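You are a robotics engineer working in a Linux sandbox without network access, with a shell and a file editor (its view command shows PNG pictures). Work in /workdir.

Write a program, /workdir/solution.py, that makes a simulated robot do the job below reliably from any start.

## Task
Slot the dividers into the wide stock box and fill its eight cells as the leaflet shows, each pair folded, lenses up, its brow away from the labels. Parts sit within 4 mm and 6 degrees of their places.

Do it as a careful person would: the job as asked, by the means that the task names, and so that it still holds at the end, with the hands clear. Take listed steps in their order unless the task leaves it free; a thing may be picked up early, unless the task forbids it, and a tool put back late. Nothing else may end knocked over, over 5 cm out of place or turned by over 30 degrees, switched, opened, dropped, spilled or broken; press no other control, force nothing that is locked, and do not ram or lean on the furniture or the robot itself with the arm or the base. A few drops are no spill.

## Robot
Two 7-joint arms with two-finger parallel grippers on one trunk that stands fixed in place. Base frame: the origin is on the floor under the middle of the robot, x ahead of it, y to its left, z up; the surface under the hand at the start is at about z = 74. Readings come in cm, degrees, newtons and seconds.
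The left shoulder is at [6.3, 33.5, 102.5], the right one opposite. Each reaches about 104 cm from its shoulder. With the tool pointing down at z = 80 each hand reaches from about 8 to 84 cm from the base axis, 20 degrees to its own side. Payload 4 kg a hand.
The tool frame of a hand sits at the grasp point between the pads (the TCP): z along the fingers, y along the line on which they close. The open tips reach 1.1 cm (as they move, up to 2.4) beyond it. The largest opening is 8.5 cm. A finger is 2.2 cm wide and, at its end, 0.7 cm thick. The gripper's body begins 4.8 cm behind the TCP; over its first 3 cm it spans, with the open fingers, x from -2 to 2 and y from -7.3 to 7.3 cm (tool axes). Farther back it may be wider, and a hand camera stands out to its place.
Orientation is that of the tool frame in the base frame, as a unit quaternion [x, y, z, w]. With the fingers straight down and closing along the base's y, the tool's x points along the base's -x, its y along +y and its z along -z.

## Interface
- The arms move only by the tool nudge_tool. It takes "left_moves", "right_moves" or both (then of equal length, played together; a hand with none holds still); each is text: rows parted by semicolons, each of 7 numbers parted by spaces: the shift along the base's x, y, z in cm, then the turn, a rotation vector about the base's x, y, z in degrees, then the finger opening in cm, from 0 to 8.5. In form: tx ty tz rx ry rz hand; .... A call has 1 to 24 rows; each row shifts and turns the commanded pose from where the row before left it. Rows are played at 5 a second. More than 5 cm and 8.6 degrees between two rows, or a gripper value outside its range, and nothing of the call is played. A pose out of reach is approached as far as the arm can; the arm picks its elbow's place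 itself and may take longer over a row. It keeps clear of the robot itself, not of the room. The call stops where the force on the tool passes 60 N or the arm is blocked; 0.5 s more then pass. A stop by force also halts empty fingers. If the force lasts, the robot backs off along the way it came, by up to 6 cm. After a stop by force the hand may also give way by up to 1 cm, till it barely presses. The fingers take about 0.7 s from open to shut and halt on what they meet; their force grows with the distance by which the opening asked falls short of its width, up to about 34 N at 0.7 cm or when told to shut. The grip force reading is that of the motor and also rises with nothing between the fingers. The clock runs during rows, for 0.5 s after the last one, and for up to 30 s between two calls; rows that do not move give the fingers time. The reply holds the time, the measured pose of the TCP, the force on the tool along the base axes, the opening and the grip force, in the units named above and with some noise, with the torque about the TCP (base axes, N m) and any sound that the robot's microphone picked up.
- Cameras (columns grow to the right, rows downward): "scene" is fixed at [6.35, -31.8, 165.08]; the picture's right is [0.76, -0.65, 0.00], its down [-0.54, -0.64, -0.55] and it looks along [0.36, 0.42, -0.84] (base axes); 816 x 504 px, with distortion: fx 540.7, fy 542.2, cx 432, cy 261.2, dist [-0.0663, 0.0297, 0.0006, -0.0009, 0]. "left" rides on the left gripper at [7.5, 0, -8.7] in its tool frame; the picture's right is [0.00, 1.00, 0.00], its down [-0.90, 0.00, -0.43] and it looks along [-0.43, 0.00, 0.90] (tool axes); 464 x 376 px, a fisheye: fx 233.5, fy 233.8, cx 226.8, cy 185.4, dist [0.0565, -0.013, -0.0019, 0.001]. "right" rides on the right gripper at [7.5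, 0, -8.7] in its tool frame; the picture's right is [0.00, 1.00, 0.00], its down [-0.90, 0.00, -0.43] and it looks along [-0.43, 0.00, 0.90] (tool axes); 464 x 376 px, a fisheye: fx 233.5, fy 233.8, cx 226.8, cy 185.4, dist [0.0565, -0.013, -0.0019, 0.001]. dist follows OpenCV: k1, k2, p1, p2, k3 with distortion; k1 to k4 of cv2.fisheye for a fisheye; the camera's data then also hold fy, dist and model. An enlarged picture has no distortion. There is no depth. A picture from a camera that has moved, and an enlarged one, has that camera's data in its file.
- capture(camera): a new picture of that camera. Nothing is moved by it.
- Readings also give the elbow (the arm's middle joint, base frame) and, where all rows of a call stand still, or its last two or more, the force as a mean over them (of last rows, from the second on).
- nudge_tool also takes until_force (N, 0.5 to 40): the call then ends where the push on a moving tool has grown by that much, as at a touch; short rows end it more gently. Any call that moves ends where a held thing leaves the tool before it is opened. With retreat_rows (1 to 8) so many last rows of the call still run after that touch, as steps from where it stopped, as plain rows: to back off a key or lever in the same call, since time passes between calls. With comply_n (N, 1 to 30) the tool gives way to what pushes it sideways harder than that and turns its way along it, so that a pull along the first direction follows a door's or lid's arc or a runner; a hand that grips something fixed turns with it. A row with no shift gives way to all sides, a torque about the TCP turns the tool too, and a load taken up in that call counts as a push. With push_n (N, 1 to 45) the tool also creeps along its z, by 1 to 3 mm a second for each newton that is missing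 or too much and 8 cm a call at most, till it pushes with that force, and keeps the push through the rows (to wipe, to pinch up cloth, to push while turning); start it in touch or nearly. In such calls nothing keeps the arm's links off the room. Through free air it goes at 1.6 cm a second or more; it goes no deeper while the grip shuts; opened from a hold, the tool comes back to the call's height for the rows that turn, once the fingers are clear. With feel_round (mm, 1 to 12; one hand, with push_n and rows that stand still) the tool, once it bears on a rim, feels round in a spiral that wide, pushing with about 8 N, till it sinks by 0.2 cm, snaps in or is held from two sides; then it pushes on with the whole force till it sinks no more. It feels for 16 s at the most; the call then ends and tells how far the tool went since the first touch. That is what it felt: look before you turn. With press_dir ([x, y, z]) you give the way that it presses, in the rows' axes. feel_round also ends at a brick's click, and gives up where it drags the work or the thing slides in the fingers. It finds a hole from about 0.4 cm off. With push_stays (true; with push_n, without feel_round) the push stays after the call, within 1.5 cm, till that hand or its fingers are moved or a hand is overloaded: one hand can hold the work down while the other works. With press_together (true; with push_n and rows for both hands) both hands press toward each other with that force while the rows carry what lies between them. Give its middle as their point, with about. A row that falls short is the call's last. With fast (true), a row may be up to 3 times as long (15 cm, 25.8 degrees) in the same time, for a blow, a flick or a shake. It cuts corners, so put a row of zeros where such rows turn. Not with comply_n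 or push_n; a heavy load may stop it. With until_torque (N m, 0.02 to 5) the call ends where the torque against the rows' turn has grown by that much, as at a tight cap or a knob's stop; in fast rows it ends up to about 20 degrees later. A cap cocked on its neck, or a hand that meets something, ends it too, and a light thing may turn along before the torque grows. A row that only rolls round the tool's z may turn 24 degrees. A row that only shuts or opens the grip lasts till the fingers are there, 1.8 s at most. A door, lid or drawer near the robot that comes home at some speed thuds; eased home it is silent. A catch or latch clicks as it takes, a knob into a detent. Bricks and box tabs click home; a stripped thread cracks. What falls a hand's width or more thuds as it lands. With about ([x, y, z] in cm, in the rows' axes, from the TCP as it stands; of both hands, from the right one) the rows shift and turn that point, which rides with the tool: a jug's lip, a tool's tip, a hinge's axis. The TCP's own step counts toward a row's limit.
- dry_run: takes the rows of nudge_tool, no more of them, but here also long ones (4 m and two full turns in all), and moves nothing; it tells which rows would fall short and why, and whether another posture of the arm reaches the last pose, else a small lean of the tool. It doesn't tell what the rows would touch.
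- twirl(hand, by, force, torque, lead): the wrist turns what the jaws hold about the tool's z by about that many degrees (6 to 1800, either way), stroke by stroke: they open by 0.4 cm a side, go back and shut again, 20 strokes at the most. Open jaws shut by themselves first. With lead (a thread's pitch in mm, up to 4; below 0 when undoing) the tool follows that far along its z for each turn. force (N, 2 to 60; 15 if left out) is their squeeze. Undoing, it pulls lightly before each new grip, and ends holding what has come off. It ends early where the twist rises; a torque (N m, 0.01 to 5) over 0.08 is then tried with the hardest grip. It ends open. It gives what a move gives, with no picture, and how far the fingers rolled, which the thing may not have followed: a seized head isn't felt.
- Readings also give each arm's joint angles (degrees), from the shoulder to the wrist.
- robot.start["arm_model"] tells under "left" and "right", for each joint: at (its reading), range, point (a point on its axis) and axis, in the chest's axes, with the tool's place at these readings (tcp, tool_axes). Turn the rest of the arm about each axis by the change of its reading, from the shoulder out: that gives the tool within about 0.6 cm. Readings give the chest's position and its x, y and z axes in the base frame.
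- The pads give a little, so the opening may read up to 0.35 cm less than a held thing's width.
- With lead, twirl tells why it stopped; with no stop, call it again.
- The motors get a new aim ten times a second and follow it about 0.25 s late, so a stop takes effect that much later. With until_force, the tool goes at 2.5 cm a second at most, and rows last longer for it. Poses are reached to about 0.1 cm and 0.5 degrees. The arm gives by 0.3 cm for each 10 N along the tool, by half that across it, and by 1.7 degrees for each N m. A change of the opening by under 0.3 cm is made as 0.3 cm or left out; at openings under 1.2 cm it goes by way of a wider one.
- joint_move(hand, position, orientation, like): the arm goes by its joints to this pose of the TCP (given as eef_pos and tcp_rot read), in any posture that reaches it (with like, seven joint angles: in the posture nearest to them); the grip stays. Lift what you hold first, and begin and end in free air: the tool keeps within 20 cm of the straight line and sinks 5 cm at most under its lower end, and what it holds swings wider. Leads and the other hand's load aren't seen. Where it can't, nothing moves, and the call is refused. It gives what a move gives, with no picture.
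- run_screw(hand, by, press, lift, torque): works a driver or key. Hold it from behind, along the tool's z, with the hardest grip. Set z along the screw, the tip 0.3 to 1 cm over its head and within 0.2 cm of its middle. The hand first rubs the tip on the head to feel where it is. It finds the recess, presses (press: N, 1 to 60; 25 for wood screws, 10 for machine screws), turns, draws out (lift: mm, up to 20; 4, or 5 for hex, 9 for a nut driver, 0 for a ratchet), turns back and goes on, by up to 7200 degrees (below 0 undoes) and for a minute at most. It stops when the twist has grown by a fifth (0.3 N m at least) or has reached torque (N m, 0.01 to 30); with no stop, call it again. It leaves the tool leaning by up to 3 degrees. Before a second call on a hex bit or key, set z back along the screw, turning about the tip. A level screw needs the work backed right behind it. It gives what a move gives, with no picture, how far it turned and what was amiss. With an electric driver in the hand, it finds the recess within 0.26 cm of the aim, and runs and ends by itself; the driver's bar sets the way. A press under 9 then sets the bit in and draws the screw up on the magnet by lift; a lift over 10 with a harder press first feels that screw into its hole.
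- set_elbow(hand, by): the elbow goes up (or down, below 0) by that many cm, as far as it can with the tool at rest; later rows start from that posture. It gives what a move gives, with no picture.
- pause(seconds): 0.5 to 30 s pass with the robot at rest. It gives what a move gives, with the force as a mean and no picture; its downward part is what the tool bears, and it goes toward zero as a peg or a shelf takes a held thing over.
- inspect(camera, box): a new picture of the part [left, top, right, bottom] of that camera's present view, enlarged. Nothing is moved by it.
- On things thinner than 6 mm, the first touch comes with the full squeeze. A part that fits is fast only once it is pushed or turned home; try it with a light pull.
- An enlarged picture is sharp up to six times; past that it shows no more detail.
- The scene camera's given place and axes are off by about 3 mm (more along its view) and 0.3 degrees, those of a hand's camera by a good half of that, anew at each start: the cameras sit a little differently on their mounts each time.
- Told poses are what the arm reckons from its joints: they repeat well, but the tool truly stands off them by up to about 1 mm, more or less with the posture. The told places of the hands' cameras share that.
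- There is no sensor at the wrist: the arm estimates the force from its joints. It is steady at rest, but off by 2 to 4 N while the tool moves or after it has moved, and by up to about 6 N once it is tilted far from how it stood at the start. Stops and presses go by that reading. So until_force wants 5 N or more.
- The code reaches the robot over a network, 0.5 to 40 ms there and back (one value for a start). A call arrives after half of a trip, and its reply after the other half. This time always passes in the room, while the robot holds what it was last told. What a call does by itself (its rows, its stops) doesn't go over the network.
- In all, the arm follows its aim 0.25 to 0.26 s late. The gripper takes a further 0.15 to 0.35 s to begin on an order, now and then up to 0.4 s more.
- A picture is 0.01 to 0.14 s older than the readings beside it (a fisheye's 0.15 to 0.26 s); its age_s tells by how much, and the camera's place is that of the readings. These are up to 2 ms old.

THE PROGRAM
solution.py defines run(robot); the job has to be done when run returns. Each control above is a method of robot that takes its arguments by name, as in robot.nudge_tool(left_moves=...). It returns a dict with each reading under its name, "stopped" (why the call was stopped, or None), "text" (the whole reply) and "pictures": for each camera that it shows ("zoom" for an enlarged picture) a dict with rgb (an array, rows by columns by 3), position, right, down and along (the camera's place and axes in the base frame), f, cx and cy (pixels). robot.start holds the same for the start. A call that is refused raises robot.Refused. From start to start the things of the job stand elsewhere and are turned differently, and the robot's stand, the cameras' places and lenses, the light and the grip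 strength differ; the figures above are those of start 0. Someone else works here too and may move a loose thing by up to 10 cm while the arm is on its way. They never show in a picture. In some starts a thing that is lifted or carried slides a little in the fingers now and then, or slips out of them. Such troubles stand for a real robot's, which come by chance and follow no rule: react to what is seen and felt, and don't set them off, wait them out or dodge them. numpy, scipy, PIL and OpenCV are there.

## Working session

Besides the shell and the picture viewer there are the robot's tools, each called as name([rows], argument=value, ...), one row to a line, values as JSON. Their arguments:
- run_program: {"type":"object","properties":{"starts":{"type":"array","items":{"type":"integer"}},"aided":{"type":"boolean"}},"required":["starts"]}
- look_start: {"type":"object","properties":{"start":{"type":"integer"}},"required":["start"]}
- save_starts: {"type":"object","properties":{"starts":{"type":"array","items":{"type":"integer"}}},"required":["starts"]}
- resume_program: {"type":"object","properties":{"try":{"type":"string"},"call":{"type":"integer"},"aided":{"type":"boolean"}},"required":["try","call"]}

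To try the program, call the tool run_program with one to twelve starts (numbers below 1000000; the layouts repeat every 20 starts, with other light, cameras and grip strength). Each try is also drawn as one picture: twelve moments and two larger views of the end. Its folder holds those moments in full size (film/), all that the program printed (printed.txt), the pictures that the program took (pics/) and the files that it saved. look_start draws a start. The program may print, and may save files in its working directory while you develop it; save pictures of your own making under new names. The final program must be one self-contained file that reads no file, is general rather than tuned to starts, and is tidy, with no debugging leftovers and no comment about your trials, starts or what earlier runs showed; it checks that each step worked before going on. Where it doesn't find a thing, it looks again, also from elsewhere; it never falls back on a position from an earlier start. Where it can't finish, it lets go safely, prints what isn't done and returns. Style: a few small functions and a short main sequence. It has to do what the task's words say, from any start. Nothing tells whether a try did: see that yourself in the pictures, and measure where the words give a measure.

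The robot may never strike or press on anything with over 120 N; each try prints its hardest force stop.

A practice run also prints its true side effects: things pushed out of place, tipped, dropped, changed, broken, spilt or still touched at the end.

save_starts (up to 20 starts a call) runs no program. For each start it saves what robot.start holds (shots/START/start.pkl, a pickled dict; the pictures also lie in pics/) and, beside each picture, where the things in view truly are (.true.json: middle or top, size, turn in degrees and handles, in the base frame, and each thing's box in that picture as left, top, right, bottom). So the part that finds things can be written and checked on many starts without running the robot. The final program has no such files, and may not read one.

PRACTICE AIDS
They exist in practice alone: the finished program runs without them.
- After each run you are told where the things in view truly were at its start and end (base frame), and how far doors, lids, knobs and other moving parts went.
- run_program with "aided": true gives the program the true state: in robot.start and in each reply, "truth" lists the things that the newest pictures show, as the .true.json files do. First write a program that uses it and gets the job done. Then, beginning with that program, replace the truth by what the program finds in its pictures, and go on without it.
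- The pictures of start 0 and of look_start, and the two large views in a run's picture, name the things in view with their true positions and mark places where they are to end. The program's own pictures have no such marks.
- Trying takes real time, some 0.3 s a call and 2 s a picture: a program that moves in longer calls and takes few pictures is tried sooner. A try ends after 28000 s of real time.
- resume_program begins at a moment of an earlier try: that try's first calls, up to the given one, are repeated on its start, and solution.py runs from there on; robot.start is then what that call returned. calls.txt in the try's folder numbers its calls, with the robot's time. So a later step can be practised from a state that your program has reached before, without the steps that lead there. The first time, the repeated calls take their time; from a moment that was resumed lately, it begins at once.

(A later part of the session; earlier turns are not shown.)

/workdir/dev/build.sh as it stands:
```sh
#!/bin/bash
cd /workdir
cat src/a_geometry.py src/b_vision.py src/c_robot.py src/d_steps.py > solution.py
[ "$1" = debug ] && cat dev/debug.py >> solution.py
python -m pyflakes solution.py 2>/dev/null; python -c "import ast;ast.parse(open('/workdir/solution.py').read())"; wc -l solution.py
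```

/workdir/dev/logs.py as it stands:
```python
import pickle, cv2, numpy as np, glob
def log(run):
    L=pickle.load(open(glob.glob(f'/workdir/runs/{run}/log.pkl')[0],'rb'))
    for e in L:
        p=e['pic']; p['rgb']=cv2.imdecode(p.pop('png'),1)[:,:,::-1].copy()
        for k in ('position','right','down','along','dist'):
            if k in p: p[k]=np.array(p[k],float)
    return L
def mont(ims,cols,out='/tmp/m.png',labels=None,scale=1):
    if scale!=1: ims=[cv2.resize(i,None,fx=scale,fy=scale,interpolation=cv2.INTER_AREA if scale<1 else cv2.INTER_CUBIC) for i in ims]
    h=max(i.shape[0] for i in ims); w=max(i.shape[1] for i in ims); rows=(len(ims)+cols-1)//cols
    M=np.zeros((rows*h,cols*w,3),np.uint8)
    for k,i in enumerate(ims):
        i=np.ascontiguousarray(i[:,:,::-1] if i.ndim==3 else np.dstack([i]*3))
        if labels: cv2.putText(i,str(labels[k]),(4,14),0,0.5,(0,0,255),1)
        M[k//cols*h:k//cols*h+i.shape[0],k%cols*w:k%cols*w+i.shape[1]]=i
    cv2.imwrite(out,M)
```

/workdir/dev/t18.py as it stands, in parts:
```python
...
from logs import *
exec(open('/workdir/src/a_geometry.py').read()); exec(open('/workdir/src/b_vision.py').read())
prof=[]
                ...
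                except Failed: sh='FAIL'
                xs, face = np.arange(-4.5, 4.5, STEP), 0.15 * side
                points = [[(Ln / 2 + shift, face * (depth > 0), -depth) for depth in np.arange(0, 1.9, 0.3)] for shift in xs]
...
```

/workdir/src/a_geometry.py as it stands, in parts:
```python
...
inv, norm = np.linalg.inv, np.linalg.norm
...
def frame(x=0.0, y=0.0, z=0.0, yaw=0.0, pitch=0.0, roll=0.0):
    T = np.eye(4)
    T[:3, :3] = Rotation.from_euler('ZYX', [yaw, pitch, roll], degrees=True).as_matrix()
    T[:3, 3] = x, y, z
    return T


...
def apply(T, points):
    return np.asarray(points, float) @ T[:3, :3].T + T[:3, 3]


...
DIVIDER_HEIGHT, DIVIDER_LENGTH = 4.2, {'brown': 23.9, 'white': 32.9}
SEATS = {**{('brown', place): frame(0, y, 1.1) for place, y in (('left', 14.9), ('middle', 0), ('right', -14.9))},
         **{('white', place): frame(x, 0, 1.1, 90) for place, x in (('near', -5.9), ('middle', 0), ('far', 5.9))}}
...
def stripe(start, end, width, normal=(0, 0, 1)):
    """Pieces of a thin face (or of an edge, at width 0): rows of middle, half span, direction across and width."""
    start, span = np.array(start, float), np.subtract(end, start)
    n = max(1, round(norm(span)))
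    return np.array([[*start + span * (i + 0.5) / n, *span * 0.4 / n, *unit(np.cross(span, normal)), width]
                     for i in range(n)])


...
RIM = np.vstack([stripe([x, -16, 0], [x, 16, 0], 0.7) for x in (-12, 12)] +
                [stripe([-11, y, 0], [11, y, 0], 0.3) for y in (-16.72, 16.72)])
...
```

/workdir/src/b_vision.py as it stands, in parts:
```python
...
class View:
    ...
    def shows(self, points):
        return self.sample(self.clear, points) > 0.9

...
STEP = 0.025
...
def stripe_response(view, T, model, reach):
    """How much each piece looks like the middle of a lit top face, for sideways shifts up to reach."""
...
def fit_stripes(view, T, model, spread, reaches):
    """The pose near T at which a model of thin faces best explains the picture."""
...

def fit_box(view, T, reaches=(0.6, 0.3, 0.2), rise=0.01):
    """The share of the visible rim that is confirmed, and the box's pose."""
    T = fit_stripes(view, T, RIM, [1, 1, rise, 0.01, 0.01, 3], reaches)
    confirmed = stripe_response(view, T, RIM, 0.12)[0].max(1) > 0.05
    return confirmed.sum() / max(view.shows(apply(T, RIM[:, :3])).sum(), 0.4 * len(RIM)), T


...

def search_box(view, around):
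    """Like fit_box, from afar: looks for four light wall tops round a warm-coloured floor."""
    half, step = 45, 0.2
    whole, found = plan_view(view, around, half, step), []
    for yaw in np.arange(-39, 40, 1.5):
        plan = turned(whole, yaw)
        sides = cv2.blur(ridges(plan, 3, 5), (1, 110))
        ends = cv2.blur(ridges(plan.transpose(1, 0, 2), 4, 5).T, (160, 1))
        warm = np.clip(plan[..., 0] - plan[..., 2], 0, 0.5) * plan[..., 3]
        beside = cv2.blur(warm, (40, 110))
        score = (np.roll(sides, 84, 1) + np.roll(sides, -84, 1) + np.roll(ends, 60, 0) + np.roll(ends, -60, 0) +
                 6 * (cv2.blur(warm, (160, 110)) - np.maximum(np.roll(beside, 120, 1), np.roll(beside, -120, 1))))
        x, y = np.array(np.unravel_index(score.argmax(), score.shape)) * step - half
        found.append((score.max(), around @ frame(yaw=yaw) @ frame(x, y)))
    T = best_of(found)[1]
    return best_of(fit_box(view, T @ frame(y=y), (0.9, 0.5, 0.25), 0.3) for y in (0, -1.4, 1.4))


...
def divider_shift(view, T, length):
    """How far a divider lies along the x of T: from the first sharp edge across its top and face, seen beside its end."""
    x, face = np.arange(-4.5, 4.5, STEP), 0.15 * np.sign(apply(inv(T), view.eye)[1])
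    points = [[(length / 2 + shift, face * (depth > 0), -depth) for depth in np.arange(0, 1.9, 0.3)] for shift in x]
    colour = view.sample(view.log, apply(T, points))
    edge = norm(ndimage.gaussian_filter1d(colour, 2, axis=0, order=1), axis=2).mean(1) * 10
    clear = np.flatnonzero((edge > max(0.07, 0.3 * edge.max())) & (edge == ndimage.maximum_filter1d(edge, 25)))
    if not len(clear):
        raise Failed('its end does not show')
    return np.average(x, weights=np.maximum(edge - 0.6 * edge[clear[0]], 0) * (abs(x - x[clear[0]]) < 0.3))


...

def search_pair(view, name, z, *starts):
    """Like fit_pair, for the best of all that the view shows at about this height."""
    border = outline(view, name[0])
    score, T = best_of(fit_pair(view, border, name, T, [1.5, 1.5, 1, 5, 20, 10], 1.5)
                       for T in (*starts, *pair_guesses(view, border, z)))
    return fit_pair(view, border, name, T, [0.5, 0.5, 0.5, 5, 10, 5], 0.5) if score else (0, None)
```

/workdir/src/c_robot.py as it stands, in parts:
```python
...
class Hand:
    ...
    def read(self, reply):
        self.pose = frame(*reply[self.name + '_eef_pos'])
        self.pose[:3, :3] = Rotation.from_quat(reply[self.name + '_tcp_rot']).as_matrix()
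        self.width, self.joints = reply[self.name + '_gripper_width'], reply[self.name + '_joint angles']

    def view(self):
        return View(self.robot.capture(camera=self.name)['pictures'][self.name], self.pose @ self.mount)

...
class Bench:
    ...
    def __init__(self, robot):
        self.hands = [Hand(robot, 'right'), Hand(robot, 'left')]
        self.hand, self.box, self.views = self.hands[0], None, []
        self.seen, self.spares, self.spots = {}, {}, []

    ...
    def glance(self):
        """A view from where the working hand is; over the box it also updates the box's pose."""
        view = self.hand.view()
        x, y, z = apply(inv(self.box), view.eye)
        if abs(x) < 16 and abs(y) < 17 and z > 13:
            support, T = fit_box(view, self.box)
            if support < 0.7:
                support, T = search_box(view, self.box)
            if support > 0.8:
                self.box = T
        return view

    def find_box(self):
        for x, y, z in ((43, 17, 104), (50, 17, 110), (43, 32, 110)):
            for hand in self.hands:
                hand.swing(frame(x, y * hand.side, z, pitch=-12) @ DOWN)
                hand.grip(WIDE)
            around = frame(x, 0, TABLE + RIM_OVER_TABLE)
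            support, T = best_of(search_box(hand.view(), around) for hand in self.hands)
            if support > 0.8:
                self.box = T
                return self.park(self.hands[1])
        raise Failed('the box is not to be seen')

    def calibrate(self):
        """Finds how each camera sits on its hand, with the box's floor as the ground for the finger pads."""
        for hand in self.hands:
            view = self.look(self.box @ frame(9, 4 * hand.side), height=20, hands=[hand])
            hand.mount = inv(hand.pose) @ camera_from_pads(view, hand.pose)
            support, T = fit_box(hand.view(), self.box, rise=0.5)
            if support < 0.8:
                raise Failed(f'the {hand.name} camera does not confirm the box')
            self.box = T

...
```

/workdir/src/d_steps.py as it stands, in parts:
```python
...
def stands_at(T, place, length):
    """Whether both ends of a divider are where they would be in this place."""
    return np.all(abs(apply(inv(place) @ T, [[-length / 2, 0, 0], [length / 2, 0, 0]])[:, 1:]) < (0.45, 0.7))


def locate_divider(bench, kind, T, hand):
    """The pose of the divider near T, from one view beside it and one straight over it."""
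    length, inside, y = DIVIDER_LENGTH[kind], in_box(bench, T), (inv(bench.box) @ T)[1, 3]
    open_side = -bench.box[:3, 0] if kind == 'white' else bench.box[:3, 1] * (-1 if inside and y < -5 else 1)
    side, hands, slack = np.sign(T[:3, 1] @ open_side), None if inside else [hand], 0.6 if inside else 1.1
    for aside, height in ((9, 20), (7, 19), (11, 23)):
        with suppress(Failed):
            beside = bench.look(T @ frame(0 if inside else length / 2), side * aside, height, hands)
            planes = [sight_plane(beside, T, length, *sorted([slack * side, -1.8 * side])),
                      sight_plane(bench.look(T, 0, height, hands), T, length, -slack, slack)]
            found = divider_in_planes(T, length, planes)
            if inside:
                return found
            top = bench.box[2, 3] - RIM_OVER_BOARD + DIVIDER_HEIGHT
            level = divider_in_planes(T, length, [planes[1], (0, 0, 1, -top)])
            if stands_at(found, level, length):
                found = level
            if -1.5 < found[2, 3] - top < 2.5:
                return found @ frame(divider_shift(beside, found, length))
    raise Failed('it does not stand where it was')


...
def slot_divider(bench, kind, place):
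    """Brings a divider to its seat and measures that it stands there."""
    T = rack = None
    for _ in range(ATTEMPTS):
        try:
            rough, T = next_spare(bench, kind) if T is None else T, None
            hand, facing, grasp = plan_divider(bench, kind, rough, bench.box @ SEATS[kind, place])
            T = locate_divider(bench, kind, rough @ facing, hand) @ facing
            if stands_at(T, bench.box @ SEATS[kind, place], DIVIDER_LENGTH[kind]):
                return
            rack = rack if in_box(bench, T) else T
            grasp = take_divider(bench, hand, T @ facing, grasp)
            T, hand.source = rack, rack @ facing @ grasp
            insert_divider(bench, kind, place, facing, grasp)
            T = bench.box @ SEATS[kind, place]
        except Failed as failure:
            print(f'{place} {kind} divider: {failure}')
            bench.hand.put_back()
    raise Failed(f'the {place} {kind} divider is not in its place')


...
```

View /tmp/m.png

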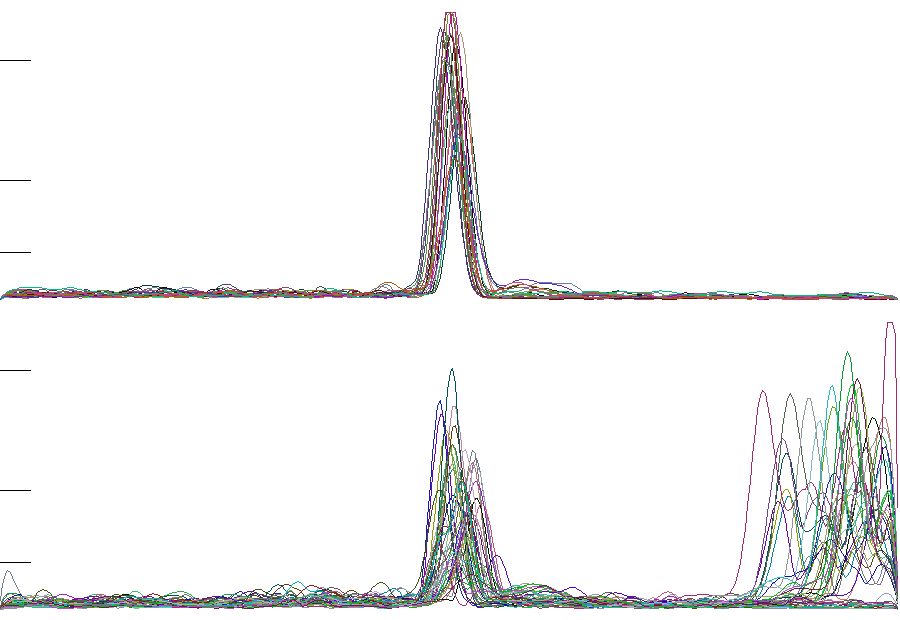

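```bash
cd /workdir; python - <<'E'
p='src/b_vision.py'; s=open(p).read()
s=s.replace('''def fit_box(view, T, reaches=(0.6, 0.3, 0.2), rise=0.01):
    """The share of the visible rim that is confirmed, and the box's pose."""
    T = fit_stripes(view, T, RIM, [1, 1, rise, 0.01, 0.01, 3], reaches)
    confirmed = stripe_response(view, T, RIM, 0.12)[0].max(1) > 0.05
    return confirmed.sum() / max(view.shows(apply(T, RIM[:, :3])).sum(), 0.4 * len(RIM)), T
''','''def fit_box(view, T, tops, reaches=(0.6, 0.3, 0.2), rise=0.01):
    """The share of the visible rim that is confirmed, and the pose of the box with these tops of walls and dividers."""
    T = fit_stripes(view, T, tops, [1, 1, rise, 0.01, 0.01, 3], reaches)
    confirmed = stripe_response(view, T, RIM, 0.12)[0].max(1) > 0.05
    return confirmed.sum() / max(view.shows(apply(T, RIM[:, :3])).sum(), 0.4 * len(RIM)), T
''')
s=s.replace('def search_box(view, around):','def search_box(view, around, tops):').replace('fit_box(view, T @ frame(y=y), (0.9','fit_box(view, T @ frame(y=y), tops, (0.9')
s=s.replace('''    clear = np.flatnonzero((edge > max(0.07, 0.3 * edge.max())) & (edge == ndimage.maximum_filter1d(edge, 25)))
''','''    clear = np.flatnonzero((edge > 0.07 + 2 * np.median(edge)) & (edge == ndimage.maximum_filter1d(edge, 41)))
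''').replace('np.arange(-4.5, 4.5, STEP), 0.15','np.arange(-4, 4, STEP), 0.15')
s=s.replace('\n\n\n\n\ndef search_pair','\n\n\ndef search_pair')
open(p,'w').write(s)
p='src/c_robot.py'; s=open(p).read()
s=s.replace("self.hand, self.box, self.views = self.hands[0], None, []","self.hand, self.box, self.tops, self.views = self.hands[0], None, RIM, []")
s=s.replace('''        if abs(x) < 16 and abs(y) < 17 and z > 13:
            support, T = fit_box(view, self.box)
            if support < 0.7:
                support, T = search_box(view, self.box)
''','''        if abs(x) < 16 and abs(y) < 15.7 and z > 13:
            support, T = fit_box(view, self.box, self.tops)
            if support < 0.6:
                support, T = search_box(view, self.box, self.tops)
''').replace("search_box(hand.view(), around) for","search_box(hand.view(), around, RIM) for").replace("fit_box(hand.view(), self.box, rise=0.5)","fit_box(hand.view(), self.box, RIM, rise=0.5)")
open(p,'w').write(s)
p='src/d_steps.py'; s=open(p).read()
s=s.replace('''    return np.all(abs(apply(inv(place) @ T, [[-length / 2, 0, 0], [length / 2, 0, 0]])[:, 1:]) < (0.45, 0.7))
''','''    ends = apply(inv(place) @ T, [[-length / 2, 0, 0.15], [length / 2, 0, 0.15]])
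    return np.all(abs(ends[:, 1:]) < (0.45, 0.75))
''')
s=s.replace("for aside, height in ((9, 20), (7, 19), (11, 23)):","for aside, height in ((10, 20), (8, 19), (12, 23)):").replace("-1.8 * side","-2.0 * side")
s=s.replace('''DIVIDER_LENGTH[kind]):
                return
''','''DIVIDER_LENGTH[kind]):
                ends = apply(SEATS[kind, place], np.outer([-0.45, 0.45], [DIVIDER_LENGTH[kind], 0, 0]))
                bench.tops = np.vstack([bench.tops, stripe(*ends, 0.3)])
                return
''')
open(p,'w').write(s)
E
python dev/t18.py 015_start20 015_start37 015_start22 015_start31 | awk '{print $NF}' | grep -v '\]' | tr '\n' ' '; dev/build.sh debug
```

```text
015_start20 0.10 0.14 0.06 0.05 0.22 0.23 0.00 0.02 0.02 -0.04 -0.11 -0.09 0.05 0.01 0.26 0.26 015_start37 0.03 0.11 0.02 0.07 0.03 -0.02 015_start22 0.10 -0.06 0.01 0.04 -0.01 -0.09 0.00 -0.04 -0.05 0.01 0.01 -0.04 -0.02 0.03 0.01 0.11 0.26 0.27 0.32 0.17 0.23 0.18 0.25 0.16 0.21 0.02 0.15 015_start31 0.09 0.04 0.06 0.09 0.02 0.02 -0.13 -0.11 0.09 0.09 0.11 0.14 0.11 0.14 0.15 0.20 0.02 0.10 1027 solution.py
```

run_program(starts=[20,22,31,37,21,24], aided=true)

```text
start 20: the program ran to its end; ended at 2656 s after 1989 calls; force stops 0; side effects: pressed on wallx+ with the arm or base; picture: runs/016_start20/film.png
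truly, at the start (base frame, cm): brown divider middle [48.0, -24.7, 77.0], turned 0.0 degrees; white divider middle [60.1, 13.7, 77.0], turned -90.0 degrees; brown divider middle [48.0, -28.2, 77.0], turned 0.0 degrees; white divider middle [63.2, 13.7, 77.0], turned -90.0 degrees; brown divider middle [48.0, -31.7, 77.0], turned 0.0 degrees; white divider middle [66.3, 13.7, 77.0], turned -90.0 degrees; red sunglasses middle [62.3, -13.1, 76.2], turned -94.0 degrees; yellow sunglasses middle [37.4, 40.5, 76.2], turned -94.0 degrees; green sunglasses middle [45.7, -13.1, 76.2], turned -96.0 degrees; blue sunglasses middle [54.0, 40.5, 76.2], turned -96.0 degrees; red reading glasses middle [62.4, 40.5, 76.2], turned -85.0 degrees; yellow reading glasses middle [54.1, -13.1, 76.2], turned -88.0 degrees; green reading glasses middle [45.8, 40.5, 76.2], turned -88.0 degrees; blue reading glasses middle [37.5, -13.1, 76.2], turned -85.0 degrees; left temple arm middle [46.5, -13.6, 75.1], turned to 85.0 degrees (shut 85.0, open 0.0); right temple arm middle [37.9, -12.5, 75.7], turned to 87.6 degrees (shut 88.0, open 0.0)
truly, at the end (base frame, cm): brown divider middle [45.8, 27.9, 77.4], turned 0.0 degrees; white divider middle [39.7, 13.1, 77.4], turned -90.0 degrees; brown divider middle [45.7, 13.0, 77.4], turned 0.0 degrees; white divider middle [45.6, 13.0, 77.4], turned -90.0 degrees; brown divider middle [45.6, -1.9, 77.4], turned -1.0 degrees; white divider middle [51.5, 12.9, 77.4], turned -90.0 degrees; red sunglasses middle [36.5, 20.2, 76.6], turned -92.0 degrees; yellow sunglasses middle [42.7, 20.2, 76.6], turned -90.0 degrees; green sunglasses middle [48.4, 20.1, 76.6], turned -90.0 degrees; blue sunglasses middle [54.3, 20.0, 76.6], turned -90.0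 degrees; red reading glasses middle [37.8, 6.0, 76.8], turned -87.0 degrees; yellow reading glasses middle [43.2, 5.8, 76.8], turned -85.0 degrees; green reading glasses middle [48.4, 5.3, 76.6], turned -90.0 degrees; blue reading glasses middle [54.2, 5.2, 76.6], turned -90.0 degrees; right temple arm middle [37.4, 20.7, 76.1], turned to 87.6 degrees (shut 88.0, open 0.0); right temple arm middle [49.2, 20.6, 76.1], turned to 87.6 degrees (shut 88.0, open 0.0)
truly, parts that move: left temple arm turns from 85 (shut) to 0 (open) degrees: 85 at the start, 84.3 to 85.1 on the way, 85 at the end; right temple arm turns from 88 (shut) to 0 (open) degrees: 87.6 at the start, 87.3 to 87.8 on the way, 87.6 at the end; right temple arm turns from 88 (shut) to 0 (open) degrees: 87.6 at the start, 87.6 to 87.6 on the way, 87.6 at the end; right temple arm turns from 88 (shut) to 0 (open) degrees: 87.6 at the start, 87.6 to 87.6 on the way, 87.6 at the end; right temple arm turns from 88 (shut) to 0 (open) degrees: 87.6 at the start, 87.6 to 87.6 on the way, 87.6 at the end; right temple arm turns from 88 (shut) to 0 (open) degrees: 87.6 at the start, 87.6 to 87.6 on the way, 87.6 at the end; right temple arm turns from 88 (shut) to 0 (open) degrees: 87.6 at the start, 87.6 to 87.6 on the way, 87.6 at the end; right temple arm turns from 88 (shut) to 0 (open) degrees: 87.6 at the start, 87.6 to 87.6 on the way, 87.6 at the end

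start 22: the program ran to its end; ended at 273 s after 167 calls; force stops 0; side effects: none; picture: runs/016_start22/film.png
truly, at the start (base frame, cm): brown divider middle [38.0, -34.7, 77.0], turned 0.0 degrees; white divider middle [50.1, 3.7, 77.0], turned -90.0 degrees; brown divider middle [38.0, -38.2, 77.0], turned 0.0 degrees; white divider middle [53.2, 3.7, 77.0], turned -90.0 degrees; brown divider middle [38.0, -41.7, 77.0], turned 0.0 degrees; white divider middle [56.3, 3.7, 77.0], turned -90.0 degrees; red sunglasses middle [52.3, -23.1, 76.2], turned -94.0 degrees; yellow sunglasses middle [27.4, 30.5, 76.2], turned -94.0 degrees; green sunglasses middle [35.7, -23.1, 76.2], turned -96.0 degrees; blue sunglasses middle [44.0, 30.5, 76.2], turned -96.0 degrees; red reading glasses middle [52.4, 30.5, 76.2], turned -85.0 degrees; yellow reading glasses middle [44.1, -23.1, 76.2], turned -88.0 degrees; green reading glasses middle [35.8, 30.5, 76.2], turned -88.0 degrees; blue reading glasses middle [27.5, -23.1, 76.2], turned -85.0 degrees; right temple arm middle [44.6, -22.5, 75.7], turned to 87.6 degrees (shut 88.0, open 0.0); left temple arm middle [53.1, -23.6, 75.1], turned to 85.0 degrees (shut 85.0, open 0.0)
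truly, at the end (base frame, cm): brown divider middle [40.4, -32.5, 75.8], turned 0.0 degrees; white divider middle [50.1, 3.8, 77.0], turned -90.0 degrees; brown divider middle [38.0, -38.2, 77.0], turned 0.0 degrees; white divider middle [53.2, 3.7, 77.0], turned -90.0 degrees; brown divider middle [38.0, -41.7, 77.0], turned 0.0 degrees; white divider middle [56.3, 3.7, 77.0], turned -90.0 degrees; red sunglasses middle [52.3, -23.1, 76.2], turned -94.0 degrees; yellow sunglasses middle [27.4, 30.5, 76.2], turned -94.0 degrees; green sunglasses middle [35.7, -23.1, 76.2], turned -96.0 degrees; blue sunglasses middle [44.0, 30.5, 76.2], turned -96.0 degrees; red reading glasses middle [52.4, 30.5, 76.2], turned -85.0 degrees; yellow reading glasses middle [44.1, -23.1, 76.2], turned -88.0 degrees; green reading glasses middle [35.8, 30.5, 76.2], turned -88.0 degrees; blue reading glasses middle [27.5, -23.1, 76.2], turned -85.0 degrees; right temple arm middle [36.2, 31.1, 75.7], turned to 87.6 degrees (shut 88.0, open 0.0); left temple arm middle [36.5, -23.6, 75.1], turned to 85.0 degrees (shut 85.0, open 0.0)
truly, parts that move: right temple arm turns from 88 (shut) to 0 (open) degrees: 87.6 at the start, 87.6 to 87.6 on the way, 87.6 at the end; left temple arm turns from 85 (shut) to 0 (open) degrees: 85 at the start, 85 to 85 on the way, 85 at the end; right temple arm turns from 88 (shut) to 0 (open) degrees: 87.6 at the start, 87.6 to 87.6 on the way, 87.6 at the end; right temple arm turns from 88 (shut) to 0 (open) degrees: 87.6 at the start, 87.6 to 87.6 on the way, 87.6 at the end; right temple arm turns from 88 (shut) to 0 (open) degrees: 87.6 at the start, 87.6 to 87.6 on the way, 87.6 at the end; right temple arm turns from 88 (shut) to 0 (open) degrees: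 87.6 at the start, 87.6 to 87.6 on the way, 87.6 at the end; right temple arm turns from 88 (shut) to 0 (open) degrees: 87.6 at the start, 87.6 to 87.6 on the way, 87.6 at the end; right temple arm turns from 88 (shut) to 0 (open) degrees: 87.6 at the start, 87.6 to 87.6 on the way, 87.6 at the end

start 31: the program ran to its end; ended at 2178 s after 1676 calls; force stops 0; side effects: pressed on wallx+ with the arm or base; picture: runs/016_start31/film.png
truly, at the start (base frame, cm): brown divider middle [58.0, -24.7, 77.0], turned 0.0 degrees; white divider middle [70.1, 13.7, 77.0], turned -90.0 degrees; brown divider middle [58.0, -28.2, 77.0], turned 0.0 degrees; white divider middle [73.2, 13.7, 77.0], turned -90.0 degrees; brown divider middle [58.0, -31.7, 77.0], turned 0.0 degrees; white divider middle [76.3, 13.7, 77.0], turned -90.0 degrees; red sunglasses middle [72.3, -13.1, 76.2], turned -94.0 degrees; yellow sunglasses middle [47.4, 40.5, 76.2], turned -94.0 degrees; green sunglasses middle [55.7, -13.1, 76.2], turned -96.0 degrees; blue sunglasses middle [64.0, 40.5, 76.2], turned -96.0 degrees; red reading glasses middle [82.7, 38.0, 75.3], turned 11.0 degrees; yellow reading glasses middle [64.1, -13.1, 76.2], turned -88.0 degrees; green reading glasses middle [55.8, 40.5, 76.2], turned -88.0 degrees; blue reading glasses middle [47.5, -13.1, 76.2], turned -85.0 degrees; right temple arm middle [56.2, 41.1, 75.7], turned to 87.6 degrees (shut 88.0, open 0.0); right temple arm middle [47.9, -12.5, 75.7], turned to 87.6 degrees (shut 88.0, open 0.0)
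truly, at the end (base frame, cm): brown divider middle [53.8, 28.9, 77.4], turned 2.0 degrees; white divider middle [48.6, 13.8, 77.4], turned -88.0 degrees; brown divider middle [54.4, 14.0, 77.4], turned 2.0 degrees; white divider middle [54.4, 14.0, 77.4], turned -88.0 degrees; brown divider middle [55.0, -0.9, 77.4], turned 2.0 degrees; white divider middle [60.3, 14.2, 77.4], turned -88.0 degrees; red sunglasses middle [45.2, 20.8, 76.6], turned -87.0 degrees; yellow sunglasses middle [52.5, 20.1, 77.9], turned -84.0 degrees; green sunglasses middle [58.4, 20.5, 77.8], turned -85.0 degrees; blue sunglasses middle [62.8, 21.4, 76.6], turned -87.0 degrees; red reading glasses middle [82.7, 38.0, 75.3], turned 11.0 degrees; yellow reading glasses middle [51.8, 6.4, 76.6], turned -87.0 degrees; green reading glasses middle [57.6, 6.5, 76.6], turned -87.0 degrees; blue reading glasses middle [63.5, 6.9, 76.6], turned -87.0 degrees; left temple arm middle [53.8, 19.8, 78.4], turned to 85.0 degrees (shut 85.0, open 0.0); left temple arm middle [52.3, 6.0, 75.5], turned to 85.0 degrees (shut 85.0, open 0.0)
truly, parts that move: right temple arm turns from 88 (shut) to 0 (open) degrees: 87.6 at the start, 87.6 to 87.6 on the way, 87.6 at the end; right temple arm turns from 88 (shut) to 0 (open) degrees: 87.6 at the start, 87.6 to 87.6 on the way, 87.6 at the end; right temple arm turns from 88 (shut) to 0 (open) degrees: 87.6 at the start, 87.5 to 87.8 on the way, 87.6 at the end; left temple arm turns from 85 (shut) to 0 (open) degrees: 85 at the start, 82.2 to 85.1 on the way, 85 at the end; right temple arm turns from 88 (shut) to 0 (open) degrees: 87.6 at the start, 87.6 to 87.6 on the way, 87.6 at the end; right temple arm turns from 88 (shut) to 0 (open) degrees: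 87.6 at the start, 87.6 to 87.6 on the way, 87.6 at the end; right temple arm turns from 88 (shut) to 0 (open) degrees: 87.6 at the start, 87.6 to 87.6 on the way, 87.6 at the end; left temple arm turns from 85 (shut) to 0 (open) degrees: 85 at the start, 85 to 85 on the way, 85 at the end

start 37: the program ran to its end; ended at 371 s after 261 calls; force stops 0; side effects: none; picture: runs/016_start37/film.png
truly, at the start (base frame, cm): brown divider middle [48.0, -39.7, 77.0], turned 0.0 degrees; white divider middle [60.1, -1.3, 77.0], turned -90.0 degrees; brown divider middle [48.0, -43.2, 77.0], turned 0.0 degrees; white divider middle [63.2, -1.3, 77.0], turned -90.0 degrees; brown divider middle [48.0, -46.7, 77.0], turned 0.0 degrees; white divider middle [66.3, -1.3, 77.0], turned -90.0 degrees; red sunglasses middle [62.3, -28.1, 76.2], turned -94.0 degrees; yellow sunglasses middle [37.4, 25.5, 76.2], turned -94.0 degrees; green sunglasses middle [45.7, -28.1, 76.2], turned -96.0 degrees; blue sunglasses middle [54.0, 25.5, 76.2], turned -96.0 degrees; red reading glasses middle [71.0, 31.4, 75.5], turned -104.0 degrees; yellow reading glasses middle [54.1, -28.1, 76.2], turned -88.0 degrees; green reading glasses middle [45.8, 25.5, 76.2], turned -88.0 degrees; blue reading glasses middle [37.5, -28.1, 76.2], turned -85.0 degrees; right temple arm middle [46.3, 26.1, 75.7], turned to 87.6 degrees (shut 88.0, open 0.0); left temple arm middle [46.3, 25.1, 75.1], turned to 85.0 degrees (shut 85.0, open 0.0)
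truly, at the end (base frame, cm): brown divider middle [45.3, 13.9, 77.4], turned -1.0 degrees; white divider middle [39.3, -0.9, 77.4], turned -90.0 degrees; brown divider middle [45.2, -1.0, 77.4], turned -1.0 degrees; white divider middle [45.2, -0.9, 77.4], turned -90.0 degrees; brown divider middle [45.1, -15.9, 77.4], turned -1.0 degrees; white divider middle [64.2, -0.9, 76.2], turned -90.0 degrees; red sunglasses middle [62.3, -28.1, 76.2], turned -94.0 degrees; yellow sunglasses middle [37.4, 25.5, 76.2], turned -94.0 degrees; green sunglasses middle [45.7, -28.1, 76.2], turned -96.0 degrees; blue sunglasses middle [54.0, 25.5, 76.2], turned -96.0 degrees; red reading glasses middle [71.0, 31.4, 75.5], turned -104.0 degrees; yellow reading glasses middle [54.1, -28.1, 76.2], turned -88.0 degrees; green reading glasses middle [45.8, 25.5, 76.2], turned -88.0 degrees; blue reading glasses middle [37.5, -28.1, 76.2], turned -85.0 degrees; right temple arm middle [38.2, 26.0, 75.7], turned to 87.6 degrees (shut 88.0, open 0.0); left temple arm middle [38.0, -28.5, 75.1], turned to 85.0 degrees (shut 85.0, open 0.0)
truly, parts that move: right temple arm turns from 88 (shut) to 0 (open) degrees: 87.6 at the start, 87.6 to 87.6 on the way, 87.6 at the end; left temple arm turns from 85 (shut) to 0 (open) degrees: 85 at the start, 85 to 85 on the way, 85 at the end; right temple arm turns from 88 (shut) to 0 (open) degrees: 87.6 at the start, 87.6 to 87.6 on the way, 87.6 at the end; right temple arm turns from 88 (shut) to 0 (open) degrees: 87.6 at the start, 87.6 to 87.6 on the way, 87.6 at the end; right temple arm turns from 88 (shut) to 0 (open) degrees: 87.6 at the start, 87.6 to 87.6 on the way, 87.6 at the end; right temple arm turns from 88 (shut) to 0 (open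) degrees: 87.6 at the start, 87.6 to 87.6 on the way, 87.6 at the end; right temple arm turns from 88 (shut) to 0 (open) degrees: 87.6 at the start, 87.6 to 87.6 on the way, 87.6 at the end; left temple arm turns from 85 (shut) to 0 (open) degrees: 85 at the start, 85 to 85 on the way, 85 at the end

start 21: the program ran to its end; ended at 2399 s after 1828 calls; force stops 0; side effects: none; picture: runs/016_start21/film.png
truly, at the start (base frame, cm): brown divider middle [53.0, -39.7, 77.0], turned 0.0 degrees; white divider middle [65.1, -1.3, 77.0], turned -90.0 degrees; brown divider middle [53.0, -43.2, 77.0], turned 0.0 degrees; white divider middle [68.2, -1.3, 77.0], turned -90.0 degrees; brown divider middle [53.0, -46.7, 77.0], turned 0.0 degrees; white divider middle [71.3, -1.3, 77.0], turned -90.0 degrees; red sunglasses middle [67.3, -28.1, 76.2], turned -94.0 degrees; yellow sunglasses middle [42.4, 25.5, 76.2], turned -94.0 degrees; green sunglasses middle [50.7, -28.1, 76.2], turned -96.0 degrees; blue sunglasses middle [59.0, 25.5, 76.2], turned -96.0 degrees; red reading glasses middle [73.7, 29.6, 75.4], turned 81.0 degrees; yellow reading glasses middle [59.1, -28.1, 76.2], turned -88.0 degrees; green reading glasses middle [50.8, 25.5, 76.2], turned -88.0 degrees; blue reading glasses middle [42.5, -28.1, 76.2], turned -85.0 degrees; right temple arm middle [42.9, -27.5, 75.7], turned to 87.6 degrees (shut 88.0, open 0.0); left temple arm middle [43.0, -28.5, 75.1], turned to 85.0 degrees (shut 85.0, open 0.0)
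truly, at the end (base frame, cm): brown divider middle [49.4, 14.0, 78.8], turned 1.0 degrees; white divider middle [43.7, -1.0, 77.9], turned -89.0 degrees; brown divider middle [49.6, -0.8, 78.8], turned 1.0 degrees; white divider middle [49.6, -0.9, 78.6], turned -89.0 degrees; brown divider middle [49.8, -15.8, 78.8], turned 1.0 degrees; white divider middle [55.4, -0.7, 79.3], turned -89.0 degrees; red sunglasses middle [40.6, 6.0, 76.6], turned -89.0 degrees; yellow sunglasses middle [46.5, 6.3, 76.6], turned -88.0 degrees; green sunglasses middle [52.4, 6.4, 76.6], turned -88.0 degrees; blue sunglasses middle [68.3, 27.4, 76.7], turned -23.0 degrees; red reading glasses middle [40.8, -8.4, 76.6], turned -88.0 degrees; yellow reading glasses middle [47.9, -8.2, 76.8], turned -87.0 degrees; green reading glasses middle [52.7, -8.7, 76.6], turned -89.0 degrees; blue reading glasses middle [58.5, -8.3, 76.6], turned -89.0 degrees; right temple arm middle [67.8, 27.5, 75.7], turned to 87.6 degrees (shut 88.0, open 0.0); left temple arm middle [68.5, 26.7, 75.4], turned to 85.0 degrees (shut 85.0, open 0.0)
truly, parts that move: right temple arm turns from 88 (shut) to 0 (open) degrees: 87.6 at the start, 87.4 to 87.7 on the way, 87.6 at the end; left temple arm turns from 85 (shut) to 0 (open) degrees: 85 at the start, 84.5 to 85.1 on the way, 85 at the end; right temple arm turns from 88 (shut) to 0 (open) degrees: 87.6 at the start, 87.6 to 87.6 on the way, 87.6 at the end; right temple arm turns from 88 (shut) to 0 (open) degrees: 87.6 at the start, 87.6 to 87.6 on the way, 87.6 at the end; right temple arm turns from 88 (shut) to 0 (open) degrees: 87.6 at the start, 87.6 to 87.6 on the way, 87.6 at the end; right temple arm turns from 88 (shut) to 0 (open) degrees: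 87.6 at the start, 87.6 to 87.6 on the way, 87.6 at the end; right temple arm turns from 88 (shut) to 0 (open) degrees: 87.6 at the start, 87.6 to 87.6 on the way, 87.6 at the end; left temple arm turns from 85 (shut) to 0 (open) degrees: 85 at the start, 85 to 85 on the way, 85 at the end

start 24: the program ran to its end; ended at 3705 s after 2609 calls; force stops 0; side effects: pressed on wallx+ with the arm or base; picture: runs/016_start24/film.png
truly, at the start (base frame, cm): brown divider middle [54.9, -39.4, 77.0], turned 12.0 degrees; white divider middle [58.8, 0.7, 77.0], turned -78.0 degrees; brown divider middle [55.7, -42.8, 77.0], turned 12.0 degrees; white divider middle [61.8, 1.3, 77.0], turned -78.0 degrees; brown divider middle [56.4, -46.2, 77.0], turned 12.0 degrees; white divider middle [64.8, 2.0, 77.0], turned -78.0 degrees; red sunglasses middle [66.5, -25.1, 76.2], turned -82.0 degrees; yellow sunglasses middle [31.0, 22.2, 76.2], turned -82.0 degrees; green sunglasses middle [50.3, -28.5, 76.2], turned -84.0 degrees; blue sunglasses middle [47.2, 25.6, 76.2], turned -84.0 degrees; red reading glasses middle [69.5, 32.3, 75.3], turned -138.0 degrees; yellow reading glasses middle [58.4, -26.8, 76.2], turned -76.0 degrees; green reading glasses middle [39.2, 23.9, 76.2], turned -76.0 degrees; blue reading glasses middle [42.2, -30.2, 76.2], turned -73.0 degrees; right temple arm middle [58.8, -26.1, 75.7], turned to 87.6 degrees (shut 88.0, open 0.0); right temple arm middle [42.5, -29.6, 75.7], turned to 87.6 degrees (shut 88.0, open 0.0)
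truly, at the end (base frame, cm): brown divider middle [41.4, 11.7, 77.4], turned 12.0 degrees; white divider middle [38.9, -4.1, 77.4], turned -78.0 degrees; brown divider middle [44.6, -2.9, 77.4], turned 12.0 degrees; white divider middle [44.5, -2.9, 77.4], turned -78.0 degrees; brown divider middle [47.8, -17.4, 77.4], turned 12.0 degrees; white divider middle [50.3, -1.6, 77.4], turned -78.0 degrees; red sunglasses middle [58.0, -31.0, 76.7], turned 154.0 degrees; yellow sunglasses middle [40.2, 3.3, 76.6], turned -75.0 degrees; green sunglasses middle [46.0, 4.8, 76.6], turned -77.0 degrees; blue sunglasses middle [47.2, 27.4, 76.7], turned -11.0 degrees; red reading glasses middle [80.8, 35.1, 75.3], turned 1.0 degrees; yellow reading glasses middle [43.4, -10.7, 76.6], turned -75.0 degrees; green reading glasses middle [49.1, -9.6, 76.6], turned -77.0 degrees; blue reading glasses middle [54.9, -8.1, 76.6], turned -77.0 degrees; right temple arm middle [46.7, 27.4, 75.7], turned to 87.6 degrees (shut 88.0, open 0.0); left temple arm middle [47.6, 26.7, 75.4], turned to 85.0 degrees (shut 85.0, open 0.0)
truly, parts that move: right temple arm turns from 88 (shut) to 0 (open) degrees: 87.6 at the start, 87.6 to 87.7 on the way, 87.7 at the end; right temple arm turns from 88 (shut) to 0 (open) degrees: 87.6 at the start, 87.6 to 87.6 on the way, 87.6 at the end; right temple arm turns from 88 (shut) to 0 (open) degrees: 87.6 at the start, 87.4 to 87.7 on the way, 87.6 at the end; left temple arm turns from 85 (shut) to 0 (open) degrees: 85 at the start, 83.8 to 85 on the way, 85 at the end; right temple arm turns from 88 (shut) to 0 (open) degrees: 87.6 at the start, 87.6 to 87.6 on the way, 87.6 at the end; right temple arm turns from 88 (shut) to 0 (open) degrees: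 87.6 at the start, 87.6 to 87.6 on the way, 87.6 at the end; right temple arm turns from 88 (shut) to 0 (open) degrees: 87.6 at the start, 87.6 to 87.6 on the way, 87.6 at the end; right temple arm turns from 88 (shut) to 0 (open) degrees: 87.6 at the start, 87.6 to 87.6 on the way, 87.6 at the end
```

```bash
cd /workdir; grep -v '    ends' runs/016_start20/out.txt | cut -c1-190 | sed 's/row [0-9]* (.* hand): the force.*//' | head -120; tail -1 runs/016_start*/out.txt
```

```text
  22.0 box [45.86 13.71 78.43] 0.2 [0.36 0.01 0.03 0.15]
  31.0 calibrated [45.58 13.86 78.32] 0.2 [0.08 0.16 -0.08 0.22]
  52.9 survey 10
  52.9 == brown divider left call 35
  52.9   plan right yaw 0 grasp [-0.62 0.00 0.32]
  60.2   divider at [2.29 -38.50 0.70] yaw -0.1 pitch -0.0 from rough [-1.61 0.10 0.00] err [-0.12 -0.11 0.08] true top 79.1 tilt 0 box 
  78.2   plan left yaw 0 grasp [-0.62 0.00 0.32]
  86.4   divider at [0.23 14.91 1.08] yaw -0.1 pitch 0.0 from rough [0.00 0.16 0.00] err [-0.17 -0.03 0.09] true top 79.5 tilt 0 box 
  86.4 == brown divider middle call 54
  86.4   plan right yaw 0 grasp [-0.62 0.00 0.32]
  92.3   divider at [2.58 -42.11 0.70] yaw -0.2 pitch -0.0 from rough [-1.03 -0.10 0.01] err [-0.11 -0.01 0.07] true top 79.1 tilt 0 box 
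 106.2     feel left 0.18 w 0.27
 109.8   plan right yaw 0 grasp [-0.62 0.00 0.32]
 119.5   divider at [0.08 -0.02 1.17] yaw -0.0 pitch -0.0 from rough [0.00 0.08 0.05] err [-0.07 -0.03 0.03] true top 79.5 tilt 0 box [0.09 0.15 -0.10 0.09]
 119.5 == brown divider right call 75
 119.5   plan right yaw 0 grasp [-0.62 0.00 0.32]
 126.1   divider at [2.63 -45.77 0.70] yaw -0.4 pitch -0.0 from rough [-0.66 -0.02 -0.01] err [-0.09 0.01 0.10] true top 79.1 tilt 0 box 
 142.7   plan right yaw 0 grasp [-0.62 0.00 0.32]
 149.9   divider at [0.22 -14.94 1.24] yaw 0.0 pitch 0.2 from rough [-0.00 -0.21 0.15] err [-0.25 0.04 -0.06] true top 79.5 tilt 0 box 
 149.9 == white divider near call 95
 149.9   plan right yaw 0 grasp [-2.82 0.00 0.32]
 158.4   divider at [14.84 0.09 0.70] yaw 90.3 pitch -0.0 from rough [0.70 0.15 0.00] err [-0.09 0.08 0.07] true top 79.1 tilt 0 box 
 172.1     feel left 0.21 w 0.27
 174.9   plan right yaw 0 grasp [-2.82 0.00 0.32]
 178.3   divider at [-5.88 -0.06 1.16] yaw 90.1 pitch -0.2 from rough [0.00 0.04 0.05] err [0.10 -0.08 0.03] true top 79.5 tilt 0 box [-0.01 0.01 -0.09 -0.47]
 178.3 == white divider middle call 113
 178.3   plan right yaw 0 grasp [-2.82 0.00 0.32]
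 182.3   divider at [18.14 -0.08 0.70] yaw 90.2 pitch 0.0 from rough [0.21 -0.20 -0.01] err [-0.08 0.13 0.09] true top 79.1 tilt 0 box 
 196.6     feel left 0.17 w 0.27
 199.6   plan right yaw 0 grasp [-2.82 0.00 0.32]
 202.8   divider at [-0.07 -0.07 0.91] yaw 90.0 pitch 0.4 from rough [0.00 -0.07 -0.18] err [0.08 0.15 0.27] true top 79.5 tilt 0 box [0.11 -0.01 -0.08 -0.65]
 202.8 == white divider far call 131
 202.8   plan right yaw 0 grasp [-2.82 0.00 0.32]
 206.8   divider at [21.10 -0.18 2.25] yaw 90.3 pitch 1.3 from rough [0.42 0.12 1.55] err [-0.04 0.11 -1.48] true top 79.1 tilt 0 box 
 220.9     stop call 143 right [51.03, 11.56, 81.43] F [-0.7, 0.4, -0.8] w 0.27 
 222.0     stop call 144 right [51.04, 11.53, 81.43] F [-0.7, 0.9, 0.0] w 0.27 
 222.0     feel left 1.81 w 0.27
 222.0 far white divider: it did not go down
 231.9   plan right yaw 0 grasp [-3.21 0.00 0.18]
 235.3   divider at [21.26 0.01 2.20] yaw 90.2 pitch 1.5 from rough [0.38 0.04 -0.00] err [-0.31 -0.03 -1.47] true top 79.1 tilt 0 box 
 246.9     stop call 161 right [50.89, 11.56, 83.35] F [-1.2, 0.5, -0.6] w 0.27 
 249.2     stop call 162 right [50.85, 11.45, 81.19] F [-0.9, 0.8, -0.7] w 0.27 
 250.2     stop call 163 right [50.85, 11.44, 81.19] F [-1.5, 1.1, -0.1] w 0.27 
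 250.2     feel left 1.76 w 0.27
 250.2 far white divider: it did not go down
 257.9     stop call 166 right [66.2, 10.99, 81.66] F [-0.3, 0.7, 0.3] w 0.27 
 259.1     stop call 167 right [66.28, 10.97, 81.64] F [0.2, 0.7, -0.7] w 0.27 
 259.1     feel left 0.81 w 0.27
 262.9   plan right yaw 0 grasp [-3.21 0.00 0.18]
 266.5   divider at [21.28 -0.49 1.25] yaw 89.8 pitch 2.5 from rough [-0.31 0.07 -0.98] err [-0.13 0.10 0.30] true top 80.6 tilt 3 box 
 282.0   plan right yaw 0 grasp [-2.82 0.00 0.32]
 285.2   divider at [5.91 0.07 0.76] yaw 90.0 pitch 0.5 from rough [0.00 -0.14 -0.36] err [0.01 0.17 0.43] true top 79.5 tilt 0 box [0.05 -0.02 -0.09 -0.64]
 285.2 == blue sunglasses call 187
 293.5   located score 0.87 to cell [-0.15 18.88 -1.95 -2.27 -10.42 -4.86] err [0.05 0.11 -0.15 0.32] tilt 10/5 box 
 293.5   plan left grasp [-1.30 -3.36 0.67] axis [0.00 -0.20 -0.98] flip False place None
 295.8   confirm 0.91 [-0.07 -0.08 0.14 0.99 6.31 -0.20] err [-0.05 0.03 -0.03 0.24] tilt 5/5
 297.8   confirm 0.91 [-0.05 0.08 -0.02 -0.05 2.45 -0.10] err [-0.09 0.11 -0.05 0.14] tilt 4/5
 299.6 blue sunglasses: the fingers did not close on it
 303.7     SHORT left [51.94 38.23 85.77] [52.23 38.50 87.55] [4 34 25 102 -30 51 43] [47 14 -21] t: 303.7
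left_eef_pos: [51.94, 38.23, 85.77]
left_tcp_rot: [0.996, -0.054, 0.029, 0.071]
left_ft_force: [1.1, 1.5, -0.9]
left_torque: [-0.4, 0.4, -0.09]
left_gripper_width: 2.88
left_gripper_force: 0.0
left_joint angles: [4.4, 33.7, 25.0, 101.7, -29.5, 50.6, 42.8]
left_elbow: [29.6, 31.81, 137.29]
r
 306.3   located score 0.87 to cell [0.40 17.72 -1.12 -178.62 9.81 11.59] err [0.09 -0.02 0.59 -179.97] tilt 171/5 box 
 306.3   plan left grasp [-1.83 -3.49 0.16] axis [0.87 0.15 0.48] flip False place ('[9.25 25.21 -0.52]', 90)
 310.9     stop call 203 left [47.18, 43.85, 86.36] F [0.1, 0.7, -0.4] w 5.71 row 7 (left hand): the arm was blocked (upper arm
 310.9 blue sunglasses: the left hand was stopped on its way
 317.9   located score 0.87 to cell [0.48 17.74 -1.14 -178.75 10.00 11.34] err [0.16 -0.00 0.57 179.92] tilt 171/5 box 
 317.9   plan left grasp [-1.33 -3.49 0.16] axis [0.87 0.15 0.48] flip False place ('[9.33 25.22 -0.52]', 90)
 322.9   confirm 0.66 [-0.08 0.09 -0.05 -1.46 0.48 -0.06] err [0.08 -0.09 0.62 -179.83] tilt 172/5
 324.7   confirm 0.64 [-0.01 0.12 -0.08 1.50 5.58 -0.34] err [0.07 -0.21 0.69 -179.61] tilt 175/5
 327.7     stop call 213 left [52.74, 43.25, 81.71] F [-2.4, 1.3, -0.7] w 0.61 row 3 (left hand): the held thing left the tool; 
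 327.7 blue sunglasses: the left hand was stopped on its way
 336.6   located score 0.89 to cell [0.73 17.44 -1.21 173.28 -31.43 21.99] err [-0.19 0.20 0.47 179.75] tilt 166/5 box 
 336.6   plan left grasp [-1.19 -3.44 0.26] axis [-0.50 0.17 0.85] flip False place ('[9.58 24.93 -0.72]', -90)
 341.9   confirm 0.63 [-0.04 0.27 -0.13 1.56 -13.31 0.49] err [-0.35 -0.03 0.57 179.43] tilt 174/5
 344.1   confirm 0.53 [0.39 0.12 0.02 -0.19 -9.90 -2.90] err [-0.04 -0.28 0.53 -177.65] tilt 168/5
 350.7     stop call 227 left [55.14, 42.81, 82.78] F [-1.1, 0.2, -0.8] w 5.08 row 15 (left hand): the arm was blocked (upper ar
 350.7 blue sunglasses: the left hand was stopped on its way
 364.5   located score 0.88 to cell [0.63 17.29 -1.15 172.42 -31.11 22.31] err [-0.19 0.15 0.52 179.77] tilt 166/5 box 
 364.5   plan left grasp [-1.59 -3.44 0.26] axis [-0.50 0.17 0.85] flip False place ('[9.48 24.78 -0.64]', -90)
 367.7   confirm 0.61 [-0.06 0.28 -0.17 2.41 -12.14 1.71] err [-0.38 -0.08 0.66 178.37] tilt 174/5
 369.8 blue sunglasses: it has moved
 374.1   located score 0.88 to cell [0.86 17.19 -1.07 -176.08 31.67 9.24] err [0.04 0.04 0.59 179.93] tilt 171/5 box 
 374.1   plan left grasp [-2.23 -3.46 0.15] axis [0.87 0.10 0.49] flip False place ('[9.71 24.67 -0.45]', 90)
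 378.9     stop call 242 left [47.93, 46.62, 84.19] F [-1.8, -0.3, -0.2] w 5.71 row 11 (left hand): the arm was blocked (upper ar
 378.9 blue sunglasses: the left hand was stopped on its way
 379.8     stop call 243 left [48.01, 46.6, 84.6] F [-0.8, 0.7, -0.9] w 5.71 row 2 (left hand): the arm was blocked; the comma
 386.2   located score 0.88 to cell [0.88 17.21 -1.71 -4.47 -14.41 -19.70] err [0.06 0.11 -0.05 0.29] tilt 14/5 box 
 386.2   plan left grasp [-1.30 3.40 0.45] axis [-0.26 0.13 -0.96] flip False place None
 389.0   confirm 0.90 [-0.09 0.01 0.08 1.57 10.25 -0.55] err [-0.03 0.16 0.01 -0.02] tilt 5/5
 391.0   confirm 0.89 [0.06 0.00 0.03 -0.06 1.29 0.15] err [0.02 0.24 0.05 0.13] tilt 4/5
 395.9   held score 0.89 [-0.07 0.02 0.04 -0.02 1.57 -0.45] w 5.0 err [-0.01 0.09 0.08 -0.02] tilt 5/5 box 
 400.0     feel left 0.21 w 5.0
 403.4 == green sunglasses call 258
 409.9   TRUTH moved blue sunglasses [54.0, 21.5, 83.0] [53.9, 21.5, 76.6] -91.0 5
 409.9   located score 0.90 to cell [-1.89 -34.60 2.40 -0.94 -8.83 -5.28] err [0.11 0.13 -0.00 0.01] tilt 9/5 box 
 409.9   plan right grasp [-1.30 -3.36 0.67] axis [0.00 -0.20 -0.98] flip False place None
 412.2   confirm 0.93 [-0.02 -0.14 0.11 0.36 5.81 -0.05] err [0.06 -0.01 0.10 -0.01] tilt 5/5
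 414.1   confirm 0.91 [-0.06 0.00 -0.03 -0.23 0.58 -0.10] err [0.01 0.00 0.06 -0.12] tilt 5/5
 416.8 green sunglasses: the fingers did not close on it
 420.7     SHORT right [43.83 -15.56 85.91] [44.23 -14.80 87.21] [39 30 12 107 2 46 -36] [46 33 -40] t: 420.7
left_eef_pos: [37.94, 56.43, 98.29]
left_tcp_rot: [1.0, -0.003, -0.001, -0.002]
left_ft_force: [-1.4, 0.6, 0.2]
left_torque: [-0.26, 0.05, -0.04]
left_gripper_width: 5.61
left_gripper_force: 0.1
left_joint angles: [15.0, 29.9, 76.8, 101.9, 149.7, -73.0, -110.2]
left_elbow: [27.0, 28.4, 138.
 422.5   located score 0.89 to cell [-1.33 -35.66 2.35 -2.83 -10.65 -8.99] err [0.06 0.08 -0.14 0.16] tilt 10/5 box 
 422.5   plan right grasp [-1.30 3.37 0.67] axis [0.00 0.13 -0.99] flip False place None
 424.9   confirm 0.91 [-0.04 -0.04 0.19 1.38 6.89 0.33] err [-0.02 0.04 0.04 0.65] tilt 5/5
 426.7   confirm 0.92 [0.04 0.01 -0.03 0.61 1.64 -0.58] err [0.03 0.05 0.01 0.09] tilt 5/5
 432.5   held score 0.94 [-0.17 -0.01 0.18 -0.20 4.24 -1.50] w 5.0 err [0.05 -0.02 0.05 -0.40] tilt 7/5 box tail: option used in invalid context -- 1
```

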